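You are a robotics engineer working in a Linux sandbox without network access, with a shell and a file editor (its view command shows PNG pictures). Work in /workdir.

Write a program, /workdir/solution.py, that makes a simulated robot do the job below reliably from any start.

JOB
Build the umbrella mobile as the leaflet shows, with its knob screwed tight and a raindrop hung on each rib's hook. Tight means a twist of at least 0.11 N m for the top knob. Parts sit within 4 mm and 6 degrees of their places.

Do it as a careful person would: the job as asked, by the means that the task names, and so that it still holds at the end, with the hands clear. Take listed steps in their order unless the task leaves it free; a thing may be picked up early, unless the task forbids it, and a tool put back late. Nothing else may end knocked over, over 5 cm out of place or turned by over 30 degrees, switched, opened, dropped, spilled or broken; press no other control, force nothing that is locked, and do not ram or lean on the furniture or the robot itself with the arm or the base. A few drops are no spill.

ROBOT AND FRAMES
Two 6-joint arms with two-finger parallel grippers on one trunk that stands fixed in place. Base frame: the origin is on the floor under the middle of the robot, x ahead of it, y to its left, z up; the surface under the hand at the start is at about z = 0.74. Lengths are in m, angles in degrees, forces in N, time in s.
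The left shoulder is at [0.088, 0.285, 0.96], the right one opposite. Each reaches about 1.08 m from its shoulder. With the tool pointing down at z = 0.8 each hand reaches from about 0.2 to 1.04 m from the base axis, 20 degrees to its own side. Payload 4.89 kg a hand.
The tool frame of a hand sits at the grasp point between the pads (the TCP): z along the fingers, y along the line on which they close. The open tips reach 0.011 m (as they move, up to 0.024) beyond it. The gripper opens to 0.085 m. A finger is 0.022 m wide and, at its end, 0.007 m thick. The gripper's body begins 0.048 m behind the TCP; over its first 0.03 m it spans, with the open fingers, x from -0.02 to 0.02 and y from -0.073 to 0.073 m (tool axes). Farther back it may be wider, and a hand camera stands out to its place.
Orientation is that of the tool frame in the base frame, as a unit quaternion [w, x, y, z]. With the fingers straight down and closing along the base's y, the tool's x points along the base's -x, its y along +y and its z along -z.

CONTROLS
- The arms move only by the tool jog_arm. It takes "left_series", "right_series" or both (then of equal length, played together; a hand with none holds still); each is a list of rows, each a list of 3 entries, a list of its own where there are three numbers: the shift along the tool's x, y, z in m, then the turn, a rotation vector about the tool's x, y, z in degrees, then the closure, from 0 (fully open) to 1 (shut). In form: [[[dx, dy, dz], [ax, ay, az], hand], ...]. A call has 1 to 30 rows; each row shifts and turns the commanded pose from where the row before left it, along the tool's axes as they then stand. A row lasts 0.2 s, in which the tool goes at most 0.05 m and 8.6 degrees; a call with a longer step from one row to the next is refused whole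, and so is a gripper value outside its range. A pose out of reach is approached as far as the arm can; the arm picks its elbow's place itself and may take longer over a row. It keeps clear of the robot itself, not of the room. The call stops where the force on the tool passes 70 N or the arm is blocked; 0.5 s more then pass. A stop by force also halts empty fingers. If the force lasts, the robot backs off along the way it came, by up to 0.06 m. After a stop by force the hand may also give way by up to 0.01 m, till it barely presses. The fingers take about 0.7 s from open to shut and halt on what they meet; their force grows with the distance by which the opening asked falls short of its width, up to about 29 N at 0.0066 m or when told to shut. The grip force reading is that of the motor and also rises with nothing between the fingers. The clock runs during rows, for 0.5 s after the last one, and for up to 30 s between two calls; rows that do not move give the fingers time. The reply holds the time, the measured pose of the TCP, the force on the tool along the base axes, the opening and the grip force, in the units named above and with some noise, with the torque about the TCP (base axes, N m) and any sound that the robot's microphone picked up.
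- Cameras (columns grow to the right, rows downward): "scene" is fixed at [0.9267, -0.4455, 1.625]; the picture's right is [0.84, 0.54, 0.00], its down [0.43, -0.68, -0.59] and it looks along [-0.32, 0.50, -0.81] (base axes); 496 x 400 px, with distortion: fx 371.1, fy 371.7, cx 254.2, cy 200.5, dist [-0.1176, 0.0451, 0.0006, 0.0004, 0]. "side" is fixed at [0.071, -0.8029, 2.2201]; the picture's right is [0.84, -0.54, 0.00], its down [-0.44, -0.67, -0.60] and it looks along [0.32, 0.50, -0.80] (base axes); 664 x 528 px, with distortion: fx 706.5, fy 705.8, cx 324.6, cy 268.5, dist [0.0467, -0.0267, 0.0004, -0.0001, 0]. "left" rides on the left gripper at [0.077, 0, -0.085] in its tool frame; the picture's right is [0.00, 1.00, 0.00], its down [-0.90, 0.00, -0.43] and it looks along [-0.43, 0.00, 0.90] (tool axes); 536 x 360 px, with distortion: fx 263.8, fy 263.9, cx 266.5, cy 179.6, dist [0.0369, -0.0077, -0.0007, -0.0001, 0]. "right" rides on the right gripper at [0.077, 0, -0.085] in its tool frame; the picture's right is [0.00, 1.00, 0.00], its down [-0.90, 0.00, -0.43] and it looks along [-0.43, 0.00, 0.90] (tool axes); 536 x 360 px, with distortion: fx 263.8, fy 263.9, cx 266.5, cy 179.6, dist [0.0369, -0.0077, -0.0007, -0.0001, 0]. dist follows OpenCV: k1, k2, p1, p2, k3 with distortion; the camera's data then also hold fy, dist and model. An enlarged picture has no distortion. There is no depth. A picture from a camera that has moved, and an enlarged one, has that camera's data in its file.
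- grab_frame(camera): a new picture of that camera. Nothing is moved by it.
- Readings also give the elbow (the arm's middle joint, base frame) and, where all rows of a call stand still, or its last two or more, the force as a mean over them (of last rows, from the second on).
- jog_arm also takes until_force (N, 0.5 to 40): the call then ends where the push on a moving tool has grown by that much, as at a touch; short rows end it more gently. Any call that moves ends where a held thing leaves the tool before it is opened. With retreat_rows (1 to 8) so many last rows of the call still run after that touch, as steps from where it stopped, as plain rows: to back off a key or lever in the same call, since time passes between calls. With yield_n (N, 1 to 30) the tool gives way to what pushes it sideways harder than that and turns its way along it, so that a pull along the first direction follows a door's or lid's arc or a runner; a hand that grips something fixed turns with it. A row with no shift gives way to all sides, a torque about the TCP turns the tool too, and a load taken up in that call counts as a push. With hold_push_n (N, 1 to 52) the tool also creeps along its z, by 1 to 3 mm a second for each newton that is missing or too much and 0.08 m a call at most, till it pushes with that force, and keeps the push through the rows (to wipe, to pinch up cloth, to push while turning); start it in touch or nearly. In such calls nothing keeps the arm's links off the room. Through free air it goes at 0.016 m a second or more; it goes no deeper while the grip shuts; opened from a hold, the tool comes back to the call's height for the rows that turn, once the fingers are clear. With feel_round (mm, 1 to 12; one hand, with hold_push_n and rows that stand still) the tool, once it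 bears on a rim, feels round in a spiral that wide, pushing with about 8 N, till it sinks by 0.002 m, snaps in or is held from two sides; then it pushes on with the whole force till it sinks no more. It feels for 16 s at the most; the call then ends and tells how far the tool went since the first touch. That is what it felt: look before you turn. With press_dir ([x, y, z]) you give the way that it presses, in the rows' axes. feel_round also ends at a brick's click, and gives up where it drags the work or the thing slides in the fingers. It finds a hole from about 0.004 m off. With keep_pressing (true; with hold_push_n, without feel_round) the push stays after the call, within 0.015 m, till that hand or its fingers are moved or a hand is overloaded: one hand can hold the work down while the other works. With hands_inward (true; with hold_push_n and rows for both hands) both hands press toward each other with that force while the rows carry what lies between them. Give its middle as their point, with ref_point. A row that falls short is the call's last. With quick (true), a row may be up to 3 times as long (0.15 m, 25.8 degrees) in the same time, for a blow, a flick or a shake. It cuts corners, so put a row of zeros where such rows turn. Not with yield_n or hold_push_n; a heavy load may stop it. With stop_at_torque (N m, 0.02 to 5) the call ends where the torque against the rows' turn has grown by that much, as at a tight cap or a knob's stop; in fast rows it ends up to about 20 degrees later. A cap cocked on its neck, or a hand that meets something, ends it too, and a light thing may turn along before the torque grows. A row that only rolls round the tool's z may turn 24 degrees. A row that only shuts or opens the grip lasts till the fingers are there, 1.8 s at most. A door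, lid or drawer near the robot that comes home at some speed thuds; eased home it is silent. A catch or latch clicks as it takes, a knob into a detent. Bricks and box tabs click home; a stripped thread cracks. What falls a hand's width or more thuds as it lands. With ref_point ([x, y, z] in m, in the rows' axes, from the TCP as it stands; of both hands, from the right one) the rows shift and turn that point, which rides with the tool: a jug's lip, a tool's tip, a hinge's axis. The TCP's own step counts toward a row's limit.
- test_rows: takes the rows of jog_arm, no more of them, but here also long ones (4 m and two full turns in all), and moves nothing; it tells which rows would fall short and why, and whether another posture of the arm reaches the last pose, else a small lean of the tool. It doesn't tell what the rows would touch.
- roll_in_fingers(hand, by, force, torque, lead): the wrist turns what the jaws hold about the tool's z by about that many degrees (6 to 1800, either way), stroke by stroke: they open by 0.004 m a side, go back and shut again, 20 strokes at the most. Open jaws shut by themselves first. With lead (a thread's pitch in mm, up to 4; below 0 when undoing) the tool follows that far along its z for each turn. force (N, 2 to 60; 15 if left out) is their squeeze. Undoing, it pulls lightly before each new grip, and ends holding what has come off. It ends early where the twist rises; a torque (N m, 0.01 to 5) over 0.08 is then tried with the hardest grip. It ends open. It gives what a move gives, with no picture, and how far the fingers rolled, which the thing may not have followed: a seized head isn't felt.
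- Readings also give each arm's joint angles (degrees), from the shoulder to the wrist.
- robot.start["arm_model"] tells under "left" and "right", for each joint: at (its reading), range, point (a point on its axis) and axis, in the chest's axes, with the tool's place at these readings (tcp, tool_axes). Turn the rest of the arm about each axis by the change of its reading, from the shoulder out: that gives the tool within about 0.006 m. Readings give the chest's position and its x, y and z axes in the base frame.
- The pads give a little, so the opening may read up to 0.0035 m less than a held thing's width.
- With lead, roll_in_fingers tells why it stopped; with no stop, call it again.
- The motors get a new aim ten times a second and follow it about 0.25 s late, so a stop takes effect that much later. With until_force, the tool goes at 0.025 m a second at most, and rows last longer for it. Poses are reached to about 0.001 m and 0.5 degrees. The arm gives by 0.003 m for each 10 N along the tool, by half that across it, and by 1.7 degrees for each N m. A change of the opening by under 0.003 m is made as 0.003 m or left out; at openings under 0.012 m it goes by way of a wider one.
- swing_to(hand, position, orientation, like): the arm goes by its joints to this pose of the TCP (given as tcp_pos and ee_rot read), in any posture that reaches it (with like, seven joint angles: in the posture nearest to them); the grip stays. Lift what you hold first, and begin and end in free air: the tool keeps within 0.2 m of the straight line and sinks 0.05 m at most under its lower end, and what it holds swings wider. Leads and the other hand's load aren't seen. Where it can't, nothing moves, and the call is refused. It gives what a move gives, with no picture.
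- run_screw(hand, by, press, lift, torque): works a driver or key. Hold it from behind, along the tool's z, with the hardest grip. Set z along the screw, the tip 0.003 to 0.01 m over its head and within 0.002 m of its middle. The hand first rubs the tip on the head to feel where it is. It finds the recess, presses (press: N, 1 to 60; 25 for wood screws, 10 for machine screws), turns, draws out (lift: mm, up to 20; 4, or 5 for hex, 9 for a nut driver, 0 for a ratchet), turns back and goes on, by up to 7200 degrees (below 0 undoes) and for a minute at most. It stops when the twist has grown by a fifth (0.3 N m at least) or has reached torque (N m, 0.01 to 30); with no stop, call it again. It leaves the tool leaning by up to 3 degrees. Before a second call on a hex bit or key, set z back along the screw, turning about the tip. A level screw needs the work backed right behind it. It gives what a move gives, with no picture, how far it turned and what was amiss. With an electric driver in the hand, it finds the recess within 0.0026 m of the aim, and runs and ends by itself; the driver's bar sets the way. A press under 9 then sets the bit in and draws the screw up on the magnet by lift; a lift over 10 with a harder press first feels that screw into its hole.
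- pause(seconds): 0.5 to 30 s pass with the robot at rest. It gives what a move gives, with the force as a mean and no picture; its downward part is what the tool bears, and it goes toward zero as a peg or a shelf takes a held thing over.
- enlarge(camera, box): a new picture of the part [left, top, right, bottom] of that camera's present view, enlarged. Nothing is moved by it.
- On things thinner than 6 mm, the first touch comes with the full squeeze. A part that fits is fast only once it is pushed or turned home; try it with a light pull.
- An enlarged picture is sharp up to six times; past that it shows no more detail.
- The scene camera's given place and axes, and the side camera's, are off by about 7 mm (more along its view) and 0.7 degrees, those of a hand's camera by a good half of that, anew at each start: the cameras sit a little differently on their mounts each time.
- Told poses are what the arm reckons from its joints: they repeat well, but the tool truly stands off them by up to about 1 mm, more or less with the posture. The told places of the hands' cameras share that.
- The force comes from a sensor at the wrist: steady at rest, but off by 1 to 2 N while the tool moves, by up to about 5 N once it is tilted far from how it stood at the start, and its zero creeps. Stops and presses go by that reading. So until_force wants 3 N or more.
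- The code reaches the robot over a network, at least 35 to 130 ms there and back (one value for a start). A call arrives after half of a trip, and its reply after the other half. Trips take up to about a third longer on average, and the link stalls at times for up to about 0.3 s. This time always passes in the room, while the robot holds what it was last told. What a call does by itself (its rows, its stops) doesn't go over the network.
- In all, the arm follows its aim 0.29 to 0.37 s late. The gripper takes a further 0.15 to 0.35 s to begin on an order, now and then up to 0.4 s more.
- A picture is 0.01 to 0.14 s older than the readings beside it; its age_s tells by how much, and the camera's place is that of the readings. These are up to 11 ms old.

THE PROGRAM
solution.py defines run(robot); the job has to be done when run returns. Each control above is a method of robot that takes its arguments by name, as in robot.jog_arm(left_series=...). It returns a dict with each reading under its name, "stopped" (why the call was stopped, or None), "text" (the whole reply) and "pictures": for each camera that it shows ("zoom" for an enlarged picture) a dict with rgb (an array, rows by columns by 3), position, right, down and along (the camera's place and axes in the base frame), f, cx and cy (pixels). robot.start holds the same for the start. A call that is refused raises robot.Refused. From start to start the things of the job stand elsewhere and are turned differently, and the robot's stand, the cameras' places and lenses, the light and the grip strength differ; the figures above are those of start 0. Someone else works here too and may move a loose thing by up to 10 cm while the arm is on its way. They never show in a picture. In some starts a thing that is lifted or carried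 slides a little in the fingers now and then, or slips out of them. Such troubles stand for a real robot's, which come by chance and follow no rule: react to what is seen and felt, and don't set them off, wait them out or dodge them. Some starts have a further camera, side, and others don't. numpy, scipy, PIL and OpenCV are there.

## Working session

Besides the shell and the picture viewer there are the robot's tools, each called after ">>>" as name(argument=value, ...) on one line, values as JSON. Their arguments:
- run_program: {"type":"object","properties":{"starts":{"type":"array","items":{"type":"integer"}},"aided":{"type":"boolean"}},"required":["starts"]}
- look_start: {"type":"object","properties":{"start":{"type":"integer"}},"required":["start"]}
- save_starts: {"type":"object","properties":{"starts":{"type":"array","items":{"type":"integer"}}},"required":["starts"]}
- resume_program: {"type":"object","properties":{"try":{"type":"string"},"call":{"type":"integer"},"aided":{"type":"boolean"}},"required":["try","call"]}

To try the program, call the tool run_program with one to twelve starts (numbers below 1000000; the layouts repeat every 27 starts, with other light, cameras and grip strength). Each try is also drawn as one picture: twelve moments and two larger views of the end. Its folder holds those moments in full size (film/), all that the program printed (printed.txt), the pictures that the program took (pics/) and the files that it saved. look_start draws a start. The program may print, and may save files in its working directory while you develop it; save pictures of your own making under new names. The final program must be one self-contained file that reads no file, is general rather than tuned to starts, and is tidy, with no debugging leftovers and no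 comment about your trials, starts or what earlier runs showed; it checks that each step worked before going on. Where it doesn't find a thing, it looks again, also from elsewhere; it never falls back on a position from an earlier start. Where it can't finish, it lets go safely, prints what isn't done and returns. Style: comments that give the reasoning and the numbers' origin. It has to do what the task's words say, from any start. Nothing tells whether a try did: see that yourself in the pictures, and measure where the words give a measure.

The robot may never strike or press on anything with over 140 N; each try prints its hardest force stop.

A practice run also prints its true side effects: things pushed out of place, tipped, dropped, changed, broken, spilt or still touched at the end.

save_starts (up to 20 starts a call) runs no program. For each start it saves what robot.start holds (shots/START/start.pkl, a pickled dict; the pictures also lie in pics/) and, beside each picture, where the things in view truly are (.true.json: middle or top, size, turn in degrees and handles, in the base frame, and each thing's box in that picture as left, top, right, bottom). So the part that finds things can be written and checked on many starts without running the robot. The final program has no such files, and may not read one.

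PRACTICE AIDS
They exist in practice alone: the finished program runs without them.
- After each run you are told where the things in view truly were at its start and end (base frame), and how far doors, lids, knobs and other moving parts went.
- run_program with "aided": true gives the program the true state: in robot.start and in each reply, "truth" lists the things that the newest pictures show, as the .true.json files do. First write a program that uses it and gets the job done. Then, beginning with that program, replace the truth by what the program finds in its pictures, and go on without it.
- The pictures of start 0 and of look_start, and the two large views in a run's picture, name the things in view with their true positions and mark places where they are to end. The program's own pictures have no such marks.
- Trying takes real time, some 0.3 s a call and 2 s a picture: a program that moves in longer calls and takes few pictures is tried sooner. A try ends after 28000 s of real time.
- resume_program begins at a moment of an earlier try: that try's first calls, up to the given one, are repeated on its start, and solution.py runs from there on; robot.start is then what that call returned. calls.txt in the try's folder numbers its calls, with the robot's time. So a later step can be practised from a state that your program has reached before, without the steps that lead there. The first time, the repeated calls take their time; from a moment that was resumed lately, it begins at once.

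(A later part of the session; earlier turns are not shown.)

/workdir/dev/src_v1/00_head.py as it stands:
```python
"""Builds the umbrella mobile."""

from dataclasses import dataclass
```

```bash
cd /workdir && cat src/00_head.py src/10_frames.py src/20_vision.py
```

```text
"""Builds the umbrella mobile in the leaflet's order: ducks and splashes into the base, then mast,
hub, six ribs, cap and knob, and last a raindrop on each rib's hook.

Everything is found in the hands' cameras. The hand on the side of a part's holder fetches it, the
other hand's camera measures how it sits in the fingers, and it is lowered into place by feel and
looked at. A part that has slipped away is sought, pinched however it lies and, if need be, passed
from hand to hand till it is held the right way up.
"""

from dataclasses import dataclass
from itertools import combinations, groupby

import cv2
import numpy as np
from scipy import ndimage
from scipy.spatial.transform import Rotation

MM = 0.001


# ---------------------------------------------------------------------------
# Frames. A pose is a 4 x 4 matrix in metres; angles are in degrees.
# ---------------------------------------------------------------------------

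def shift(x=0.0, y=0.0, z=0.0):
    T = np.eye(4)
    T[:3, 3] = x, y, z
    return T


def turn(x=0.0, y=0.0, z=0.0):
    """A turn by the rotation vector (x, y, z)."""
    T = np.eye(4)
    T[:3, :3] = cv2.Rodrigues(np.radians([x, y, z]).astype(float))[0]
    return T


def nudge(v):
    """A small change of pose: three shifts in mm, then three turns in degrees."""
    return shift(*(np.asarray(v[:3]) * MM)) @ turn(*v[3:6])


def as_nudge(T):
    return np.r_[T[:3, 3] / MM, Rotation.from_matrix(T[:3, :3]).as_rotvec(degrees=True)]


def inv(T):
    return np.linalg.inv(T)


def carry(T, points):
    return np.asarray(points, float) @ T[:3, :3].T + T[:3, 3]


def place(T):
    return T[:3, 3].copy()


def yaw_of(T):
    return np.degrees(np.arctan2(T[1, 0], T[0, 0]))


def bearing(v):
    return np.degrees(np.arctan2(v[1], v[0]))


def wrap(angle, period=360.0):
    return (angle + period / 2) % period - period / 2


def upright(p, yaw):
    return shift(*p) @ turn(z=yaw)


def unit(v):
    return v / np.maximum(np.linalg.norm(v, axis=-1, keepdims=True), 1e-12)


def framed(origin, y, z):
    """The pose at origin with this y axis and its z axis as near to the given one as can be."""
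    T = shift(*origin)
    x = unit(np.cross(y, z))
    T[:3, :3] = np.c_[x, unit(y), np.cross(x, unit(y))]
    return T


def at(x=0.0, y=0.0, z=0.0):
    """A shift in mm."""
    return shift(x * MM, y * MM, z * MM)


def raised(T, mm):
    return at(z=mm) @ T


def at_height(T, z):
    return shift(z=z - T[2, 3]) @ T


def about(point, T):
    """The turn T, made about this point."""
    return shift(*point) @ T @ shift(*-np.asarray(point))


def gap(A, B):
    """How far two poses are apart, in mm and in degrees."""
    return np.linalg.norm(as_nudge(inv(A) @ B).reshape(2, 3), axis=1)


# ---------------------------------------------------------------------------
# Vision. Every part has a face of one colour and a known outline. The outline
# is laid into the picture, the nearest border of that colour is sought along
# each normal, and the pose is solved for by least squares.
# ---------------------------------------------------------------------------

class View:
    """An enlarged, hence undistorted, picture with the camera's pose."""

    def __init__(self, picture, offset, mount):
        axes = np.array([picture[k] for k in ("right", "down", "along")], float).T
        self.told = shift(*picture["position"])
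        self.told[:3, :3] = Rotation.from_matrix(axes).as_matrix()
        self.pose = offset @ self.told @ mount
        self.back = inv(self.pose)
        self.f = float(picture["f"])
        self.centre = np.array([picture["cx"], picture["cy"]], float)
        self.rgb = cv2.GaussianBlur(np.asarray(picture["rgb"], np.float32), (0, 0), 0.7)
        self.size = np.array(self.rgb.shape[1::-1])

    def displace(self, step):
        self.pose = shift(*step) @ self.pose
        self.back = inv(self.pose)

    def pixels(self, points):
        """Where points, given in the camera's frame, lie in the picture."""
        return self.centre + self.f * points[..., :2] / np.maximum(points[..., 2:], 0.01)

    def project(self, points):
        return self.pixels(carry(self.back, points))

    def shows(self, pixels, margin=2):
        return np.all((pixels >= margin) & (pixels <= self.size - 1 - margin), axis=-1)

    def under(self, image, points):
        """What an image of this picture's size holds where these points lie."""
        u, v = np.moveaxis(np.clip(self.project(points) + 0.5, 0, self.size - 1).astype(int), -1, 0)
        return image[v, u]

    def covered(self, points, spacing):
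        """The pixels that a body covers, given as points on its surface this far (mm) apart."""
        mask = np.zeros(self.size[::-1], np.uint8)
        pixels = self.project(points)
        u, v = np.round(pixels[self.shows(pixels, 0)]).astype(int).T
        mask[v, u] = 1
        reach = int(spacing * MM * self.f / max(np.median(carry(self.back, points)[:, 2]), 0.1)) + 1
        return cv2.dilate(mask, np.ones((2 * reach + 1, 2 * reach + 1), np.uint8)) > 0

    def colours(self, pixels):
        return cv2.remap(self.rgb, pixels.astype(np.float32), None, cv2.INTER_LINEAR,
                         borderMode=cv2.BORDER_REPLICATE)


def tint(rgb):
    """Red and blue against green, which shade leaves alone, and the brightness; all as logs."""
    r, g, b = np.moveaxis(np.log(rgb + 12.0), -1, 0)
    return np.stack([r - g, b - g, (r + g + b) / 3], -1)


class Paint:
    """A colour, as ranges of red against green, blue against green and blue against red."""

    def __init__(self, rg=(-9, 9), bg=(-9, 9), br=(-9, 9)):
        self.low, self.high = np.array([rg, bg, br], float).T

    def member(self, rgb):
        t = tint(rgb)
        t[..., 2] = t[..., 1] - t[..., 0]
        return np.clip(0.5 + np.minimum(t - self.low, self.high - t).min(-1) / 0.12, 0, 1)

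    def likeness(self, lines):
        """As member, narrowed to the tone that the inner halves of these lines have in this light."""
        like, t = self.member(lines), tint(lines)
        half = lines.shape[1] // 2
        inner = t[:, :half][like[:, :half] > 0.5]
        if len(inner) < 10:
            return 0 * like
        return like * np.exp(-0.5 * np.sum(((t - np.median(inner, 0)) / [0.25, 0.25, 0.7]) ** 2, -1))


class Outline:
    """Points along the border of a face, with the border's direction and the way out of the face."""

    def __init__(self, points, along, outward, paint):
        self.points, self.along, self.outward, self.paint = points, along, outward, paint

    def seen_from(self, eye):
        return self


def flat_outline(corners, frame, paint, spacing=1.5, hole=False, skip=()):
    """The outline of a polygon (mm) in the x-y plane of frame, less the sides named in skip."""
    corners = np.asarray(corners, float)
    ends = np.roll(corners, -1, axis=0)
    area = np.sum(corners[:, 0] * ends[:, 1] - corners[:, 1] * ends[:, 0])
    side = np.sign(area) * (-1 if hole else 1)
    points, along = [], []
    for i, (a, b) in enumerate(zip(corners, ends)):
        n = 0 if i in skip else int(round(np.linalg.norm(b - a) / spacing))
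        for s in (np.arange(n) + 0.5) / max(n, 1):
            points.append([*(a + s * (b - a)) * MM, 0])
            along.append([*unit(b - a), 0])
    along = np.array(along)
    outward = side * np.cross(along, [0, 0, 1])
    R = frame[:3, :3]
    return Outline(carry(frame, points), along @ R.T, outward @ R.T, paint)


def joined(*outlines):
    fields = [np.concatenate([getattr(o, k) for o in outlines]) for k in ("points", "along", "outward")]
    return Outline(*fields, outlines[0].paint)


class Slab:
    """A part with two parallel faces. The one toward the camera is the one seen."""

    def __init__(self, back, front, normal):
        self.faces, self.normal, self.paint = (back, front), np.array(normal), front.paint
        self.points = np.concatenate([back.points, front.points])

    def seen_from(self, eye):
        return self.faces[int((eye - self.points.mean(0)) @ self.normal > 0)]


class Silhouette:
    """A convex body, given by its corners (mm). Its outline depends on where it is seen from."""

    def __init__(self, corners, paint, spacing=1.0, bores=(), behind=False):
        self.points, self.paint, self.spacing = np.asarray(corners, float) * MM, paint, spacing * MM
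        self.bores = bores                  # the outlines of holes in its ends: they tell which way is up
        self.sign = -1 if behind else 1     # behind: the paint is not the body's, but that of what it hides

    def seen_from(self, eye):
        middle = self.points.mean(0)
        ahead = unit(middle - eye)
        across = np.linalg.svd(ahead[None])[2][1:]
        rays = self.points - eye
        flat = 1000 * (rays @ across.T) / (rays @ ahead)[:, None]
        rim = self.points[cv2.convexHull(flat.astype(np.float32), returnPoints=False)[:, 0]]
        sides = np.roll(rim, -1, axis=0) - rim
        lengths = np.linalg.norm(sides, axis=1)
        ends = np.cumsum(lengths)
        walked = np.arange(0, ends[-1], self.spacing)
        i = np.searchsorted(ends, walked)
        along = unit(sides)[i]
        points = rim[i] + along * (walked - ends[i] + lengths[i])[:, None]
        outward = unit(np.cross(along, points - eye))
        outward *= self.sign * np.sign(np.sum(outward * (points - middle), axis=1))[:, None]
        return joined(Outline(points, along, outward, self.paint),
                      *[bore for bore in self.bores if ahead[2] * np.sign(middle[2] - bore.points[0, 2]) > 0.3])


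def normals_in_picture(view, T, outline):
    """An outline's pixels and outward normals; T is the part's pose in the camera's frame."""
    at = view.pixels(carry(T, outline.points))
    along = unit(view.pixels(carry(T, outline.points + 1e-4 * outline.along)) - at)
    out = view.pixels(carry(T, outline.points + 1e-4 * outline.outward)) - at
    normal = along[:, ::-1] * [1, -1]
    return at, normal * np.sign(np.sum(normal * out, axis=1))[:, None]


def find_borders(view, at, normal, paint, reach):
    """How far out along each normal the paint ends (pixels), and how clearly (0 to 1)."""
    steps = np.arange(-reach - 5, reach + 6)
    line = at[:, None] + steps[None, :, None] * normal[:, None]
    side = normal[:, None, ::-1] * [1, -1]
    rgb = (view.colours(line) + view.colours(line + side) + view.colours(line - side)) / 3
    like = paint.likeness(rgb) * view.shows(line)
    slope = np.linalg.norm(rgb[:, 2:] - rgb[:, :-2], axis=-1)
    contrast = slope / (np.linalg.norm(rgb[:, 1:-1], axis=-1) + 30)
    k = np.arange(5, len(steps) - 5)
    here, before, after = slope[:, k - 1], slope[:, k - 2], slope[:, k]
    inside = np.maximum(like[:, k - 2], like[:, k - 3])
    outside = np.minimum(like[:, k + 2], like[:, k + 3])
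    # A step of 12 % over two pixels is well above the grain and counts in full.
    score = np.minimum(contrast[:, k - 1] / 0.12, 1) * np.maximum(inside - 0.8 * outside, 0)
    score *= (here >= before) & (here > after) & view.shows(line[:, k + 3])
    best = np.argmax(score * np.exp(-0.5 * (steps[k] / (0.8 * reach)) ** 2), axis=1)
    pick = np.arange(len(at)), best
    bend = np.minimum(before[pick] - 2 * here[pick] + after[pick], -1e-6)
    return steps[k][best] + np.clip(0.5 * (before[pick] - after[pick]) / bend, -0.5, 0.5), score[pick]


def fit(sights, poses, spread, reaches=(6, 3, 1.5, 0.8), start=None):
    """Fits outlines to pictures.

    sights lists (view, outline) pairs; poses(x) gives, for each, the part's pose in the
    camera's frame. spread says how far each unknown may lie from zero, reaches how far
    (mm) borders are sought in each round. Returns x and, for each sight, the share of
    the outline that was found where x puts it.
    """
    spread = np.asarray(spread, float)
    x = np.zeros(len(spread)) if start is None else np.array(start, float)
    for reach in reaches:
        found = []
        for (view, model), T in zip(sights, poses(x)):
            outline = model.seen_from(place(inv(T)))
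            at, normal = normals_in_picture(view, T, outline)
            scale = view.f * MM / max(np.median(carry(T, outline.points)[:, 2]), 0.02)
            offset, score = find_borders(view, at, normal, outline.paint, int(max(reach * scale, 3)))
            found.append((view, outline.points, at + offset[:, None] * normal, normal, score, scale))

        def misses(x):
            return [np.sum((view.pixels(carry(T, points)) - border) * normal, axis=1)
                    for (view, points, border, normal, _, _), T in zip(found, poses(x))]

        for tight in (1.0, 0.6, 0.35, 0.35):
            miss = misses(x)
            # Points far off are other edges and get no say. Neighbours share their errors,
            # so a point is trusted to about a pixel only, not to the tenth that it repeats to.
            weight = np.concatenate([s[4] / (1 + (m / max(0.5 * tight * reach * s[5], 0.7)) ** 2) ** 2
                                     for s, m in zip(found, miss)])
            miss = np.concatenate(miss)
            J = np.stack([np.concatenate(misses(x + 1e-3 * e)) - miss for e in np.eye(len(x))], 1) / 1e-3
            H = J.T @ (weight[:, None] * J) + np.diag(spread ** -2)
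            x = x - np.linalg.solve(H, J.T @ (weight * miss) + x / spread ** 2)
    shares = [np.mean((s[4] > 0.25) & (np.abs(m) < max(0.25 * s[5], 1.0))) for s, m in zip(found, misses(x))]
    return x, np.array(shares)


def refit(views, models, T, spread, reaches=(5, 2.5, 1.2, 0.8), start=None, within=None):
    """The pose near T at which the models best fit the views, and the shares found, view by model.

    spread holds how far it may shift (mm) and turn (degrees), in T's axes; zero holds it fixed.
    within gives each model's pose in T, and start a first guess at the change.
    """
    free = np.flatnonzero(spread)
    within = [np.eye(4)] * len(models) if within is None else within

    def moved(x):
        return T @ nudge(np.eye(6)[:, free] @ x)

    def poses(x):
        now = moved(x)
        return [view.back @ now @ inner for view in views for inner in within]

    x, shares = fit([(view, model) for view in views for model in models], poses,
                    np.asarray(spread)[free], reaches, None if start is None else np.asarray(start)[free])
    return moved(x), shares.reshape(len(views), -1)


def evidence(views, models, T, shares):
    """Weighs poses that show different outlines: points found count for a pose, points missing against it."""
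    sizes = np.array([[len(model.seen_from(carry(inv(T), place(view.pose))).points) for model in models] for view in views])
    return np.sum((shares - 0.25) * sizes)


def search(view, patches, level, around, half, cell, yaws):
    """Where a level pattern of coloured patches best matches the picture, with no first guess.

    patches lists (paint, height in mm over level, corners in mm). The picture is laid flat at
    each patch's height, in cells of the given size up to half from around. A patch scores by its
    paint inside it, less that in a band round it. Returns a pose for each yaw, the best one first.
    """
    n = int(half / cell)
    grid = np.stack(np.meshgrid(*[np.arange(-n, n + 1) * cell] * 2), -1) + around[:2]
    maps = []
    for paint, height, _ in patches:
        at = view.project(np.dstack([grid, np.full(grid.shape[:2], level + height * MM)]))
        maps.append((paint.member(view.colours(at)) * view.shows(at)).astype(np.float32))
    k = int(max(np.linalg.norm(corners, axis=1).max() for _, _, corners in patches) * MM / cell) + 5
    found = []
    for yaw in yaws:
        score = 0
        for flat, (_, _, corners) in zip(maps, patches):
            inside = np.zeros((2 * k + 1, 2 * k + 1), np.uint8)
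            turned = corners @ turn(z=yaw)[:2, :2].T * MM / cell + k
            cv2.fillPoly(inside, [np.round(turned * 16).astype(np.int32)], 1, shift=4)
            band = cv2.dilate(inside, np.ones((7, 7), np.uint8)) - inside
            stencil = (inside / inside.sum() - band / band.sum()).astype(np.float32)
            score = score + cv2.filter2D(flat, -1, stencil, borderType=cv2.BORDER_CONSTANT) / len(patches)
        found.append((score.max(), upright([*grid[np.unravel_index(score.argmax(), score.shape)], level], yaw)))
    return [T for _, T in sorted(found, key=lambda option: -option[0])]


def match(views, masks, probes, weights, around, rng, keep=40):
    """Poses, in any attitude, that lay a part on the masks of all views at once, best first.

    probes are points of the part, with weights above zero, and points just off it, with weights
    below. Random poses around the given place are scored, and the best ones climb on in ever
    smaller random steps.
    """
    middle = probes[weights > 0].mean(0)

    def score(R, p):
        points = (probes - middle) @ R.transpose(0, 2, 1) + p[:, None]
        return sum(view.under(mask, points) @ weights for view, mask in zip(views, masks)) / len(views)

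    R, p = Rotation.random(4000, random_state=rng).as_matrix(), around + rng.normal(0, 7 * MM, (4000, 3))
    best = np.argsort(-score(R, p))[:keep]
    R, p = R[best], p[best]
    for step in np.geomspace(1, 0.15, 16):
        change = rng.normal(0, step, (keep, 40, 6)) * (np.arange(40) > 0)[:, None]
        turns = Rotation.from_rotvec(15 * change[..., 3:].reshape(-1, 3), degrees=True).as_matrix()
        R, p = turns @ np.repeat(R, 40, axis=0), (p[:, None] + 5 * MM * change[..., :3]).reshape(-1, 3)
        scores = score(R, p)
        best = 40 * np.arange(keep) + scores.reshape(keep, 40).argmax(1)
        R, p = R[best], p[best]
    return [framed(p[i], R[i, :, 1], R[i, :, 2]) @ shift(*-middle) for i in np.argsort(-scores[best])]
```

```bash
cd /workdir && cat src/30_parts.py src/35_grips.py
```

```text
# ---------------------------------------------------------------------------
# The kit. Sizes are in mm, measured in enlarged pictures of the parts; the
# colour ranges leave room for shade, colour cast and overexposure.
# ---------------------------------------------------------------------------

def ngon(n, radius, first=0.0):
    a = np.radians(first + np.arange(n) * 360 / n)
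    return radius * np.c_[np.cos(a), np.sin(a)]


def hexagon(across_flats):
    """With flats facing along x."""
    return ngon(6, across_flats / np.sqrt(3), 30)


def box(length, width, x=0.0, y=0.0):
    return np.array([(-1, -1), (1, -1), (1, 1), (-1, 1)]) * [length / 2, width / 2] + [x, y]


def mirrored(half):
    return np.r_[half, np.array(half)[::-1] * (-1, 1)]


def stack(*layers):
    """The corners of a body from its layers, each a polygon and a height."""
    return np.concatenate([np.c_[corners, np.full(len(corners), z)] for corners, z in layers])


def lathe(*profile):
    return stack(*[(ngon(32, radius), z) for radius, z in profile])


def filled(corners, spacing, inset=0.0):
    """A grid of points within a polygon."""
    grid = np.stack(np.meshgrid(*map(np.arange, corners.min(0), corners.max(0), [spacing] * 2)), -1).reshape(-1, 2)
    return grid[[cv2.pointPolygonTest(np.float32(corners), tuple(point), True) >= inset for point in grid]]


def prism(corners, low, high, spacing=2.0):
    """Points (m) all over an upright prism."""
    rim = flat_outline(corners, LEVEL, None, spacing * 0.75).points[:, :2] / MM
    face = filled(corners, spacing)
    walls = [(rim, z) for z in np.linspace(low, high, int((high - low) / spacing) + 1)]
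    return stack((face, low), *walls, (face, high)) * MM


def turned(*profile):
    """Points (m) all over a body of revolution, whose profile runs upward."""
    radii, heights = np.array(profile, float).T
    walls = [(np.interp(z, heights, radii), z) for z in np.linspace(heights[0], heights[-1], int(np.ptp(heights)) + 1)]
    return np.r_[lathe(*walls), stack(*[(filled(ngon(32, radii[i]), 2.5), heights[i]) for i in (0, -1)])] * MM


BLUE = Paint(br=(0.2, 9), bg=(-0.08, 9))
WOOD = Paint(br=(-1.2, -0.25), rg=(0.0, 0.6))
PALE_WOOD = Paint(br=(-0.75, 0.05), rg=(-0.06, 0.4))
RED = Paint(rg=(0.62, 9))
YELLOW = Paint(rg=(-0.12, 0.5), bg=(-9, -0.62))
GREEN = Paint(rg=(-9, -0.08), bg=(-9, -0.45))
GREY = Paint(rg=(-0.11, 0.3), bg=(-0.35, 0.15))

LEVEL = np.eye(4)
DOWN = np.diag([-1.0, 1.0, -1.0, 1.0])      # the tool with its fingers straight down


@dataclass
class Board:
    """One of the three things that stand on the table. Its origin is on its top."""
    height: float
    corners: np.ndarray
    outline: object
    patches: list         # its look from above, for search
    solid: np.ndarray


# The base is a puddle with a collar for the mast at its origin; x points to its narrow end.
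_a = np.radians(np.arange(0, 360, 3))
PUDDLE = ngon(120, 1) * (88 + 8.9 * np.cos(2 * _a) + 6.03 * np.cos(3 * _a) - 5.06 * np.sin(3 * _a))[:, None]
DUCK_SLOTS = [(46, -42), (-48, -42)]
SPLASH_SLOTS = [(52, 34), (-52, 34)]
BASE_TOP = joined(flat_outline(PUDDLE, LEVEL, BLUE, 2.5),
                  *[flat_outline(box(length, 5.7, *slot), LEVEL, BLUE, hole=True)
                    for length, slots in ((25.8, DUCK_SLOTS), (15.8, SPLASH_SLOTS)) for slot in slots])
MAST_STORE, CAP_STORE, KNOB_STORE = (-66, 79), (-43.4, 17.4), (0.7, 79.7)
TRAY, RACK = box(200, 216), box(230, 220)
BOARDS = {
    "base": Board(22, PUDDLE, BASE_TOP, [(BLUE, 0, PUDDLE)],
                  np.r_[prism(PUDDLE, -22, 0, 2.5), prism(ngon(12, 17.1), 0, 14)]),
    "tray": Board(20, TRAY, Silhouette(stack((TRAY, 0), (TRAY, -20)), WOOD, 3.0),
                  [(WOOD, 0, TRAY)] * 2 + [(YELLOW, 8, ngon(16, 22) + CAP_STORE), (GREEN, 14, ngon(16, 12) + KNOB_STORE)],
                  np.r_[prism(TRAY, -20, 0, 2.5), prism(ngon(12, 15.5) + MAST_STORE, 0, 11)]),
    "rack": Board(8, RACK, Silhouette(stack((RACK, 0), (RACK, -8)), WOOD, 3.0),
                  [(Paint(br=(-9, -0.25), rg=(0.0, 9)), 0, RACK), (RED, 45, box(70, 200, 18)), (BLUE, 32, box(28, 200, -78))],
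                  np.r_[prism(RACK, -8, 0, 2.5), prism(box(50, 220, -78), 0, 14, 2.5), prism(box(26, 220, -8), 0, 34, 2.5)]),
}


@dataclass
class Kind:
    """A kind of part, described with z up as it stands in the mobile."""
    name: str
    models: list          # what a camera sees of it
    solid: np.ndarray     # points all over it
    probes: tuple         # points on it and just off it, for match
    axes: np.ndarray      # the directions in which fingers can close on it
    grips: list           # tool poses from which it can be built in
    width: float          # between the pads in those grips, mm
    depth: float          # how far it goes in, mm
    period: int           # a turn about z after which it looks the same
    aspects: list         # its pose as it is and, if that looks much the same, upside down

    @property
    def flat(self):
        return self.width == 4

    def alike(self, A, B):
        """Whether it fills the same place, to 4 mm and 12 degrees, at both poses."""
        between, middle = inv(A) @ B, self.solid.mean(0)
        return (np.linalg.norm(carry(between, middle) - middle) < 4 * MM and between[2, 2] > np.cos(np.radians(12))
                and (self is MAST or abs(wrap(yaw_of(between), self.period)) < 12))


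def grips(tcp, yaws, pitches=(0, 12, -12, 25, -25)):
    """Grips from above, with the tool also leaning about the middle of the pads."""
    return [turn(z=yaw) @ at(*tcp) @ DOWN @ about([0, 0, 0.015], turn(y=pitch)) @ turn(z=side)
            for pitch in pitches for yaw in yaws for side in (0, 180)]


def plate(name, corners, paint, tcp, period, tab=None, hole=None):
    """A part of 4 mm plywood in its x-z plane: painted faces, a bare tab (middle, width, length) below."""
    corners, standing = np.array(corners, float), turn(x=90)
    faces = [joined(*[flat_outline(rim, at(y=y) @ standing, paint, 1.0, hole=rim is hole)
                      for rim in (corners, hole) if rim is not None]) for y in (-2, 2)]
    pieces = [corners] + ([box(tab[1], tab[2], tab[0], -tab[2] / 2)] if tab else [])
    solid = carry(standing, np.concatenate([prism(piece, -2, 2) for piece in pieces]))
    inside = filled(corners, np.sqrt(cv2.contourArea(np.float32(corners)) / 100), 1)
    if hole is not None:
        inside = inside[np.linalg.norm(inside - hole.mean(0), axis=1) > 8]
    probes = (carry(standing, stack((inside, 0)) * MM), (faces[0].points + 3.5 * MM * faces[0].outward)[::4] * [1, 0, 1])
    axes = np.r_[[(0, 1, 0)], carry(standing, stack((ngon(36, 1)[:18], 0)))]
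    return Kind(name, [Slab(*faces, (0, 1, 0))], solid, probes, axes, grips(tcp, [0]), 4, tab[2] if tab else 0, period, [LEVEL])


def body(name, models, solid, probes, tcp_height, width, depth, period):
    """A part that is hexagonal or round about z."""
    yaws, heights = range(0, 180, period), models[0].points[:, 2]
    upside_down = about([0, 0, (heights.min() + heights.max()) / 2], turn(x=180))
    return Kind(name, models, solid, probes, np.array([turn(z=yaw)[:3, 0] for yaw in yaws]),
                grips((0, 0, tcp_height), [yaw + 90 for yaw in yaws]), width, depth, period, [LEVEL, upside_down])


def thinned(solid):
    """Probes for a body of one colour: a hundred points just under its surface, and none beside it."""
    return 0.1 * solid.mean(0) + 0.9 * solid[::len(solid) // 100], np.zeros((0, 3))


# The fingertips end 24.5 mm beyond the TCP. The grips put them about 4 mm over the shoulder of a
# plate, 8 mm over a drop's hole and just over the underside of cap and knob.

# Ducks and splashes: origin on the shoulder, in the middle of the tab.
DUCK = plate("duck", [(-15.2, 0), (15.2, 0), (19.7, 4.5), (20.7, 9.5), (18.4, 15), (13.7, 18.6), (17, 21), (18.8, 23.6),
                      (26.9, 26.5), (18.7, 29.3), (16.9, 32.9), (14.2, 34.7), (11, 35.3), (7.8, 34.7), (5.1, 32.9),
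                      (3.3, 30.2), (2.7, 27), (4.2, 21.6), (-2.5, 21.9), (-8.9, 20.9), (-14.2, 18.5), (-25.8, 24.9),
                      (-20.7, 9.1), (-19.3, 3.8)], YELLOW, (1, 0, 30), 360, tab=(0, 24, 11.5))
SPLASH = plate("splash", mirrored([(13.6, 0), (15.3, 9.5), (23.3, 27.3), (22, 28.8), (8.7, 19.9), (1.2, 36)]),
               GREY, (0, 0, 32), 180, tab=(0, 14, 11.5))

# A rib: origin where the mast's axis meets the hub's top; x toward the hook.
RIB = plate("rib", [(8, 0), (32, 0), (36, -6), (46, -15), (60, -10), (74, -13), (84, -25), (115, -25), (116, -17.5),
                    (113, -17.5), (110, -21), (88, -21), (86.5, -10.5), (82.5, -0.7), (76.5, 7.8), (68, 15.7),
                    (58, 22.1), (47.5, 26.5), (35, 29.2), (22, 30), (8, 30)], RED, (27, 0, 29.5), 360, tab=(17.5, 13.4, 16))

# A drop: origin in the middle of its lower edge. It hangs across the middle of its rib's hook.
DROP = plate("drop", mirrored([(7, 0), (12, 3.2), (15.7, 8.5), (17, 14.5), (16.6, 19), (1.2, 66)]),
             BLUE, (0, 0, 71), 180, hole=ngon(8, 7.9, 22.5) + (0, 30.7))
ON_HOOK = at(103.5, 0, -59) @ turn(z=90)

# The mast: origin at its foot, a hexagon. The shaft carries another for the hub, then a threaded rod.
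SHAFT, ROD = [(8, 23.5), (8, 125.5)], [(3, 149.5), (3, 203.5)]
MAST = body("mast", [Silhouette(lathe(*SHAFT), WOOD, 1.5), Silhouette(lathe(*ROD), GREY, 2.0),
                     Silhouette(stack((hexagon(10), 0), (hexagon(10), 18)), WOOD, 1.0)],
            np.r_[prism(hexagon(10), 0, 23.5), turned(*SHAFT)[::3], prism(hexagon(10), 125.5, 149.5), turned(*ROD)[::5]],
            thinned(np.r_[turned(*SHAFT), turned((5, 0), (5, 149.5))]), 158, 10, 23.5, 60)

# The hub: origin on its top, which has six slots; the underside is plain. Only these two faces are pale.
HUB_FACE = joined(flat_outline(hexagon(56), LEVEL, PALE_WOOD, 1.0),
                  *[flat_outline(box(15.2, 5.7, 17.5), turn(z=a), PALE_WOOD, 1.0, hole=True) for a in range(0, 360, 60)])
HUB_RIM = flat_outline(hexagon(63), LEVEL, None, 5).points
HUB = body("hub", [Slab(flat_outline(hexagon(56), at(z=-24), PALE_WOOD, 1.0), HUB_FACE, (0, 0, 1))],
           prism(hexagon(56), -24, 0), (stack((filled(hexagon(56), 5, 1.5), 0)) * MM, HUB_RIM), 8, 56, 78, 60)


def knurl(name, profile, paint, holes, tcp_height, width, depth):
    """Cap or knob: origin on the underside, in the bore, which shows at the heights given as holes."""
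    bores = [flat_outline(ngon(16, 3.4), at(z=z), paint, 0.9, hole=True) for z in holes]
    solid = turned(*profile)
    return body(name, [Silhouette(lathe(*profile), paint, bores=bores)], solid, thinned(solid), tcp_height, width, depth, 15)


CAP = knurl("cap", [(21.8, 0), (21.8, 8.3), (14, 12.8), (4, 14.3)], YELLOW, (0, 14.3), 23.5, 43, 23)
KNOB = knurl("knob", [(8, 0), (11, 2), (13.3, 7), (13.4, 17), (9.9, 23.3), (6.4, 25.2)], GREEN, (0,), 28.5, 25.5, 9)

# Heights over the base's top.
MAST_FOOT, HUB_TOP, CAP_SEAT, KNOB_SEAT = -9.5, 140, 171.5, 185


@dataclass(eq=False)
class Part:
    kind: Kind
    number: int
    holder: str               # "tray" or "rack"
    store: np.ndarray         # its pose in the holder
    frame: str                # "base", or "top" for what the mast carries
    site: np.ndarray          # its pose in that frame, once built in
    state: str = "stored"     # or "held", "placed", "built", "lost", "loose"
    pose: np.ndarray = None   # in the tool's frame while held; else where it was last known to be
    play: tuple = None        # how far it may sit off that pose in the fingers, in the tool's axes
    jams: int = 0             # how often it has not gone home
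    misses: int = 0           # how often it has not been got hold of where it lies

    def __str__(self):
        return f"{self.kind.name} {self.number or ''}".strip()


def kit():
    """The parts in the order of building. Opposite ribs follow each other, which keeps the mast upright."""
    spokes = [at(z=HUB_TOP) @ turn(z=a) for a in (0, 180, 60, 240, 120, 300)]
    return [
        *[Part(DUCK, i + 1, "tray", at(68.5, -82 + 46 * i), "base", at(*slot)) for i, slot in enumerate(DUCK_SLOTS)],
        *[Part(SPLASH, i + 1, "tray", at(68.5, 9.5 + 46 * i), "base", at(*slot)) for i, slot in enumerate(SPLASH_SLOTS)],
        Part(MAST, 0, "tray", at(*MAST_STORE, -12.5), "base", at(z=MAST_FOOT)),
        Part(HUB, 0, "tray", at(-52, -68, 24), "top", at(z=HUB_TOP)),
        *[Part(RIB, i + 1, "rack", at(-25.2, -90 + 36 * i, 35) @ turn(y=3.4), "top", spoke) for i, spoke in enumerate(spokes)],
        Part(CAP, 0, "tray", at(*CAP_STORE, 0.5), "top", at(z=CAP_SEAT)),
        Part(KNOB, 0, "tray", at(*KNOB_STORE), "top", at(z=KNOB_SEAT)),
        *[Part(DROP, i + 1, "rack", at(-78.2, -90 + 36 * i, 0.3), "top", spoke @ ON_HOOK) for i, spoke in enumerate(spokes)],
    ]


# ---------------------------------------------------------------------------
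# Grips on a part that lies anyhow. Lengths are in mm, in the tool's axes.
# ---------------------------------------------------------------------------

def fingertips(opening):
    """How far the tips reach beyond the TCP: the fingers swing forward as they shut."""
    return np.interp(opening, (0, 25, 44, 56, 85), (24.5, 24.3, 22.3, 20.1, 11))


def opening_for(width):
    """6 mm of room on either side, for what the pictures may be off by."""
    return min(width + 12, 85)


def gripper(shut, opened):
    """Boxes round the gripper as it closes, the same on both sides of y = 0.

    Each is x from, x to, y from, y to, z from, z to, and the margin to be kept beside it.
    """
    tip, inner, outer = fingertips(shut), shut / 2, opened / 2
    return [(-11, 11, inner, outer + 7, tip - 6, tip, 1.5),                  # pad
            (-11, 11, inner, outer + 12, tip - 38, tip - 6, 1.5),            # finger
            (-15, 15, inner, min(outer + 42, 73), -48, tip - 38, 3),         # knuckle
            (-20, 20, 0, 73, -98, -48, 4),                                   # linkage
            (40, 100, 0, 20, -125, -80, 6),                                  # camera
            (-45, 45, 0, 45, -250, -98, 6)]                                  # body and wrist


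def gripper_points(width):
    """Points (m) all over a gripper that holds something this wide, and then lets go of it."""
    half = np.concatenate([prism(box(x1 - x0, y1 - y0, (x0 + x1) / 2, (y0 + y1) / 2), z0, z1, 2 * margin)
                           for x0, x1, y0, y1, z0, z1, margin in gripper(width, width + 8)])
    return np.r_[half, half * [1, -1, 1]]


def pad(side, paint):
    """The pad on this side of a plate, as it shows against the plate's paint. Its corners are rounded."""
    face = mirrored([(7.5, 24.5), (10, 23.5), (11, 21), (11, -5)])
    return Silhouette([(x, side * y, z) for x, z in face for y in (2, 9)], paint, 0.5, behind=True)


def room(points, width, opened=None):
    """How much farther the gripper can go along its z before it meets one of the points.

    Below zero it could not have come this far. A point in a box's margin may pass the box's front
    by 4 mm, so that the surface on which a part lies does not keep a leaning finger off it.
    """
    x, y, z = points[:, 0], np.abs(points[:, 1]), points[:, 2]
    free = 99.0
    for x0, x1, y0, y1, _, front, margin in gripper(width, opening_for(width) if opened is None else opened):
        beside = np.maximum(np.maximum(x0 - x, x - x1), np.maximum(y0 - y, y - y1))
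        near = beside < margin
        free = np.min(z[near] - front + 4 * (beside[near] > 0), initial=free)
    return free


def bite(points, x, tip):
    """Where pads, with their middle at x and their end at tip, close on a body along y.

    Returns the middle, the width and how poor the hold is, from 0 to 1; None if it would not hold.
    The pads have to bear at least 2 mm in from their edges, or on a slope of under 18 degrees,
    and on places that face each other to within 20 degrees: friction covers both with ease.
    """
    inset = np.minimum(11 - np.abs(points[:, 0] - x), tip - points[:, 2])
    under, core = points[inset >= 0, 1], points[inset >= 2]
    if len(core) < 4 or not 3.5 < np.ptp(under) < 70:
        return None
    low, high = core[:, 1].min(), core[:, 1].max()
    a, b = core[core[:, 1] < low + 0.4, ::2], core[core[:, 1] > high - 0.4, ::2]
    skew = np.linalg.norm(np.maximum(np.maximum(a.min(0) - b.max(0), b.min(0) - a.max(0)), 0))
    poor = max(max(under.max() - high, low - under.min()) / 0.65, skew / (0.36 * np.ptp(under)))
    # A hold on a mere corner can twist; one along 8 mm or more cannot.
    short = 1 - min(np.linalg.norm(np.ptp(a, axis=0)), np.linalg.norm(np.ptp(b, axis=0)), 8) / 8
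    return None if poor > 1 else ((low + high) / 2, np.ptp(under), (poor + short) / 2)


def pinches(kind, down, obstacles):
    """Lists (cost, tool pose, width) for grips that come from within 55 degrees of the way down.

    All is in the part's frame. The grips from which it can be built in cost least.
    """
    found, middle = [], kind.solid.mean(0)

    def lean(T):
        return np.degrees(np.arccos(np.clip(T[:3, 2] @ down, -1, 1)))

    for grip in kind.grips:
        short = -room(carry(inv(grip), obstacles) / MM, kind.width) if lean(grip) < 55 else 99
        if short < (6 if kind.flat else 1.5):
            found.append(((lean(grip) / 35) ** 2 + 10 * (1 + grip[2, 2]), grip @ at(z=-max(short, 0)), kind.width))
    # A plate that lies about level is pinched by its edges with both fingertips at the same height:
    # its tilt is known to 3 degrees only, enough for one of them to miss an edge of 4 mm.
    level = kind.flat and abs(down[1]) > np.cos(np.radians(20))
    axes = unit(kind.axes[1:] - np.outer(kind.axes[1:] @ down, down)) if level else kind.axes
    frames = [framed(middle, axis, down) @ turn(y=pitch)
              for axis in axes if abs(axis @ down) < 0.8 for pitch in range(-45, 46, 15)]
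    for F in (F @ turn(z=side) for F in frames if lean(F) < 55 for side in (0, 180)):
        own, rest = carry(inv(F), kind.solid) / MM, carry(inv(F), obstacles) / MM
        for x in np.arange(own[:, 0].min(), own[:, 0].max(), 4):
            depths = own[np.abs(own[:, 0] - x) < 11, 2]
            # The tips go 6 mm past the part's middle, if the palm, 66 mm or more behind them, allows.
            tip = min((depths.min() + depths.max()) / 2 + 6, own[np.abs(own[:, 0] - x) < 22, 2].min() + 62)
            for _ in range(3):
                hold = bite(own, x, tip)
                if hold is None:
                    break
                y, width, poor = hold
                tcp = np.array([x, y, tip - fingertips(width)])
                free = room(rest - tcp, width)
                if free > -0.1:
                    found.append((2 + (lean(F) / 35) ** 2 + 2 * poor + (x / 35) ** 2, F @ at(*tcp), width))
                    break
                tip += free
    return found


def drags(solid, obstacles, rng):
    """Lists (cost, tool pose, way in m) for drawing a part along by 4 cm with the shut fingertips on it.

    All is in the base frame. The more room there is round the part afterwards, the less it costs.
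    """
    found, middle = [], solid.mean(0)
    walls = obstacles[obstacles[:, 2] > solid[:, 2].min() + 2 * MM]
    for point in rng.choice(solid, 1500):
        lean, (leaning, yaw, heading) = rng.choice((0, 0, 25, 50)), rng.uniform(0, 360, 3)
        T = upright(point, leaning) @ turn(y=lean) @ turn(z=yaw) @ DOWN @ at(z=-fingertips(0))
        own, way = carry(inv(T), solid) / MM, carry(turn(z=heading), (0.04, 0, 0))
        # The very tips have to meet the part first, and well before anything else.
        reach = own[(np.abs(own[:, 0]) < 8) & (np.abs(own[:, 1]) < 5), 2].min() - fingertips(0)
        T = T @ at(z=reach)
        if room(own - (0, 0, reach), 0, 0) > -1.5 and all(
                room(carry(inv(shift(*way * s) @ T), obstacles) / MM, 0, 4) > 2 for s in (0, 1, 0.5, 0.25, 0.75)):
            clear = np.linalg.norm((walls - middle - way)[:, :2], axis=1).min(initial=0.08) / MM
            # Held ahead of its middle, the part trails behind the fingers; held elsewhere, it swings round.
            off = (point - middle)[:2] / MM
            found.append((lean / 4 - clear + np.linalg.norm(off - unit(way[:2]) * np.linalg.norm(off)) / 3, T, way))
    return found


def run_up(T):
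    """Where the hand begins its way along the fingers to T: above the mobile or well beside it."""
    return T @ at(z=-min(250, 110 / max(np.hypot(T[0, 2], T[1, 2]), 0.1)))


def workable(kind, grip):
    """Whether the part can be built in from this grip. It may have slid out or turned somewhat."""
    tips = np.abs([as_nudge(inv(usual @ at(z=15)) @ grip @ at(z=15) @ at(z=10)) for usual in kind.grips])
    return bool(np.any(np.all(tips < (14, 6, 14.5, 10, 10, 12), axis=1)))


def passes(kind, grip, width, thorough=True):
    """Lists (cost, tool pose, width) for the other hand, while one holds the part by this grip.

    The two tools meet at about a right angle, so that both arms can come from above.
    """
    held_by, z = carry(grip, gripper_points(width)), grip[:3, 2]
    found = [(10 * (1 + usual[2, 2]), usual, kind.width) for usual in kind.grips
             if abs(usual[:3, 2] @ z) < 0.65 and room(carry(inv(usual), held_by) / MM, kind.width) > 2]
    if thorough and not found:
        for a in range(0, 360, 90):
            down = (grip @ turn(z=a))[:3, 0]
            found += [(cost + 2 * T[2, 2], T, w) for cost, T, w in pinches(kind, down, held_by) if abs(T[:3, 2] @ z) < 0.5]
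    return found
```

```bash
cd /workdir && cat src/40_arm.py
```

```text
# ---------------------------------------------------------------------------
# An arm with its gripper and camera.
# ---------------------------------------------------------------------------

class Trouble(Exception):
    """A step has not worked."""


CAMERA = shift(0.077, 0, -0.085) @ turn(y=-25.5) @ turn(z=90)      # the hand's camera in the tool's frame


def sighting(point, distance, heading, dip):
    """The tool pose whose camera looks at point along this heading, dipping by this angle."""
    T = turn(z=heading) @ turn(y=dip - 64.5) @ DOWN
    return shift(*(point - carry(T @ CAMERA, [0, 0, distance]))) @ T


class Arm:
    def __init__(self, robot, name):
        self.robot, self.name, self.side = robot, name, 1 if name == "left" else -1
        self.shoulder = np.array([0.06, 0.42 * self.side, 0.96])
        self.mount, self.offset = np.eye(4), np.eye(4)      # corrections to the camera's and the arm's told place
        self.bias = np.zeros(3)                             # how far off the watching hand sees these fingers
        self.load = None                                    # the part in the fingers
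        self.exit = None                                    # the steps (m) that lead out of a tight place
        picture = robot.start["pictures"][name]
        self.f, self.centre = picture["f"], np.array([picture["cx"], picture["cy"]])
        self.size = np.array(picture["rgb"].shape[1::-1])
        self.read(robot.start)
        self.aim, self.closure = self.pose, 0.0

    def read(self, reply):
        w, x, y, z = reply[self.name + "_ee_rot"]
        T = shift(*reply[self.name + "_tcp_pos"])
        T[:3, :3] = Rotation.from_quat([x, y, z, w]).as_matrix()
        self.pose = self.offset @ T
        self.force = np.array(reply.get(self.name + "_mean force", reply[self.name + "_force"]))
        self.width = reply[self.name + "_grip_width"] / MM

    def shift_frame(self, offset):
        change, self.offset = offset @ inv(self.offset), offset
        self.aim, self.pose = change @ self.aim, change @ self.pose

    # From the arm model: the wrist's centre is 0.242 m behind the TCP and 0.133 m beside the plane
    # in which the arm bends; a link of 0.1 m leads to it from the end of the forearm, and upper arm
    # and forearm are 0.817 m together, of which 0.812 m leave the elbow slightly bent.

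    def heading(self, T):
        """The bearing of the arm's plane with the tool at T."""
        wrist = (carry(T, [0, 0, -0.242]) - self.shoulder)[:2]
        return bearing(wrist) + self.side * np.degrees(np.arcsin(0.133 / max(np.linalg.norm(wrist), 0.15)))

    def reaches(self, T):
        ahead = turn(z=self.heading(T))[:3, :3]
        wrist = carry(T, [0, 0, -0.242]) - self.shoulder
        forearm = (wrist - 0.1 * unit(np.cross(T[:3, 2], ahead[:, 1]))) @ ahead
        return np.hypot(forearm[0], forearm[2]) < 0.812

    def eased(self, T):
        """T, with the fingers leaning away from the robot as far as it takes to reach it."""
        axis = -turn(z=self.heading(T))[:3, 1]
        for lean in np.arange(0, 45, 0.5):
            leaning = about(place(T), turn(*lean * axis)) @ T
            if self.reaches(leaning):
                return leaning
        raise Trouble(f"the {self.name} hand cannot reach that far")

    def posture(self, T):
        """A pose as place, lean and yaw. The wrist rolls 175 degrees either way from the arm's
        heading, so the yaw is counted from there and a move never crosses the wrist's stop."""
        axis = np.cross(T[:3, 2], [0, 0, 1])
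        lean = unit(axis) * np.degrees(np.arctan2(np.linalg.norm(axis), -T[2, 2]))
        middle = self.heading(T)
        return np.r_[place(T), lean, middle + wrap(yaw_of(turn(*-lean) @ T @ DOWN) - middle)]

    def roll(self, T):
        return self.posture(T)[6] - self.heading(T)

    def line(self, start, goal, stride):
        """Poses from start to goal, at most stride (mm) and a row's 8.6 degrees apart."""
        a, b = self.posture(start), self.posture(goal)
        n = int(max(np.linalg.norm((b - a)[:3]) / (stride * MM), np.linalg.norm((b - a)[3:]) / 8.4)) + 1
        while True:
            poses = [self.eased(shift(*q[:3]) @ turn(*q[3:6]) @ turn(z=q[6]) @ DOWN) for q in np.linspace(a, b, n + 1)[1:]]
            if all(gap(p, q)[1] < 8.5 for p, q in zip([start] + poses, poses)):
                return poses
            n += 1 + n // 4

    def jog(self, poses, **options):
        """Plays the poses as rows. Returns why the robot stopped, if it did."""
        steps = [as_nudge(inv(a) @ b) for a, b in zip([self.aim] + poses, poses)]
        rows = [[(s[:3] * MM).tolist(), s[3:].tolist(), self.closure] for s in steps]
        for i in range(0, len(rows), 30):
            reply = self.robot.jog_arm(**{self.name + "_series": rows[i:i + 30]}, **options)
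            self.read(reply)
            stopped = reply["stopped"]
            self.aim = self.pose if stopped else poses[i:i + 30][-1]
            if self.load and (self.width < 1.5 or "left the tool" in (stopped or "")):
                raise Trouble(f"the {self.let_go('lost')} has slipped out of the fingers")
            if stopped:
                return stopped
        return None

    def let_go(self, state):
        """Notes that the part is no longer in the fingers, and where it left them."""
        part, self.load = self.load, None
        part.state, part.pose = state, self.pose @ part.pose
        return part

    def move(self, *goals, stride=40):
        """Straight from goal to goal through free air. A still row keeps each corner sharp."""
        poses = [self.aim]
        for goal in goals:
            poses += self.line(poses[-1], goal, stride)
            poses += poses[-1:]
        stopped = self.jog(poses[1:] + poses[-1:])
        if stopped or np.any(gap(self.aim, self.pose) > (12, 4)):
            self.aim = self.pose
            raise Trouble(f"the {self.name} hand stopped on its way ({stopped or 'it fell short'})")
        # Rows are relative, so the pose that the robot holds has to be reckoned along. Of what is
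        # missing, half a millimetre or degree at most is friction in the joints; the rest is that reckoning.
        miss = as_nudge(inv(self.aim) @ self.pose)
        self.aim = self.aim @ nudge(miss - np.clip(miss, -1, 1) / 2)

    def travel(self, goal, height):
        """Up to the given height, across, and down to the goal."""
        if np.any(gap(self.aim, goal) > (5, 2)):
            self.move(*[at_height(T, max(height, T[2, 3])) for T in (self.aim, goal)], goal)

    def back_out(self):
        """Slowly out of a tight place, by the way noted for it or else straight up."""
        steps, self.exit = self.exit or [(0, 0, 0.035)], None
        self.move(*[shift(*step) @ self.aim for step in np.cumsum(steps, axis=0)], stride=10)

    def rise(self, height):
        if self.aim[2, 3] < height - 0.01:
            self.move(at_height(self.aim, height))

    def withdraw(self, height):
        if self.exit or self.aim[2, 3] < height - 0.04:
            self.back_out()
        self.rise(height)

    def trim(self, goal, tip=(0, 0, 0)):
        """Moves to the goal, and on if friction leaves the tip (in the tool's frame) beside its place."""
        self.move(goal)
        for slack in (0.35, 0.5):
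            miss = carry(goal, tip) - carry(self.pose, tip)
            if np.linalg.norm(miss[:2]) > slack * MM:
                self.move(shift(*miss) @ self.aim)

    def feel(self, goal, force, stride=3):
        """Toward the goal till the push has grown by force. Returns whether it has."""
        start = self.aim
        stopped = self.jog(self.line(start, goal, stride), until_force=force)
        if stopped:
            way = unit(place(goal) - place(start))
            self.aim = shift(*way * (way @ (place(self.pose) - place(start)))) @ start
        return bool(stopped)

    def set_fingers(self, opening, now=True):
        """Opens to this width (mm), at once or along with the next move. Zero grips with full force."""
        self.closure = float(np.clip(1 - opening / 85, 0, 1))
        if now:
            self.jog([self.aim] * 2)

    def look(self, points=None, margin=10):
        """A picture, enlarged to hold the points with a margin (mm), at most six times."""
        low, high = np.zeros(2), self.size.astype(float)
        if points is not None:
            seen = carry(inv(self.pose @ CAMERA @ self.mount), points)
            depth = np.maximum(seen[:, 2:], 0.03)
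            pixels, pad = self.centre + self.f * seen[:, :2] / depth, self.f * margin * MM / depth
            low = np.clip((pixels - pad).min(0), 0, self.size)
            high = np.clip((pixels + pad).max(0), 0, self.size)
        span = self.size * np.clip(np.max((high - low) / self.size), 1 / 6, 1)
        corner = np.clip((low + high - span) / 2, 0, self.size - span)
        reply = self.robot.enlarge(camera=self.name, box=[int(round(v)) for v in (*corner, *(corner + span))])
        return View(reply["pictures"]["zoom"], self.offset, self.mount)
```

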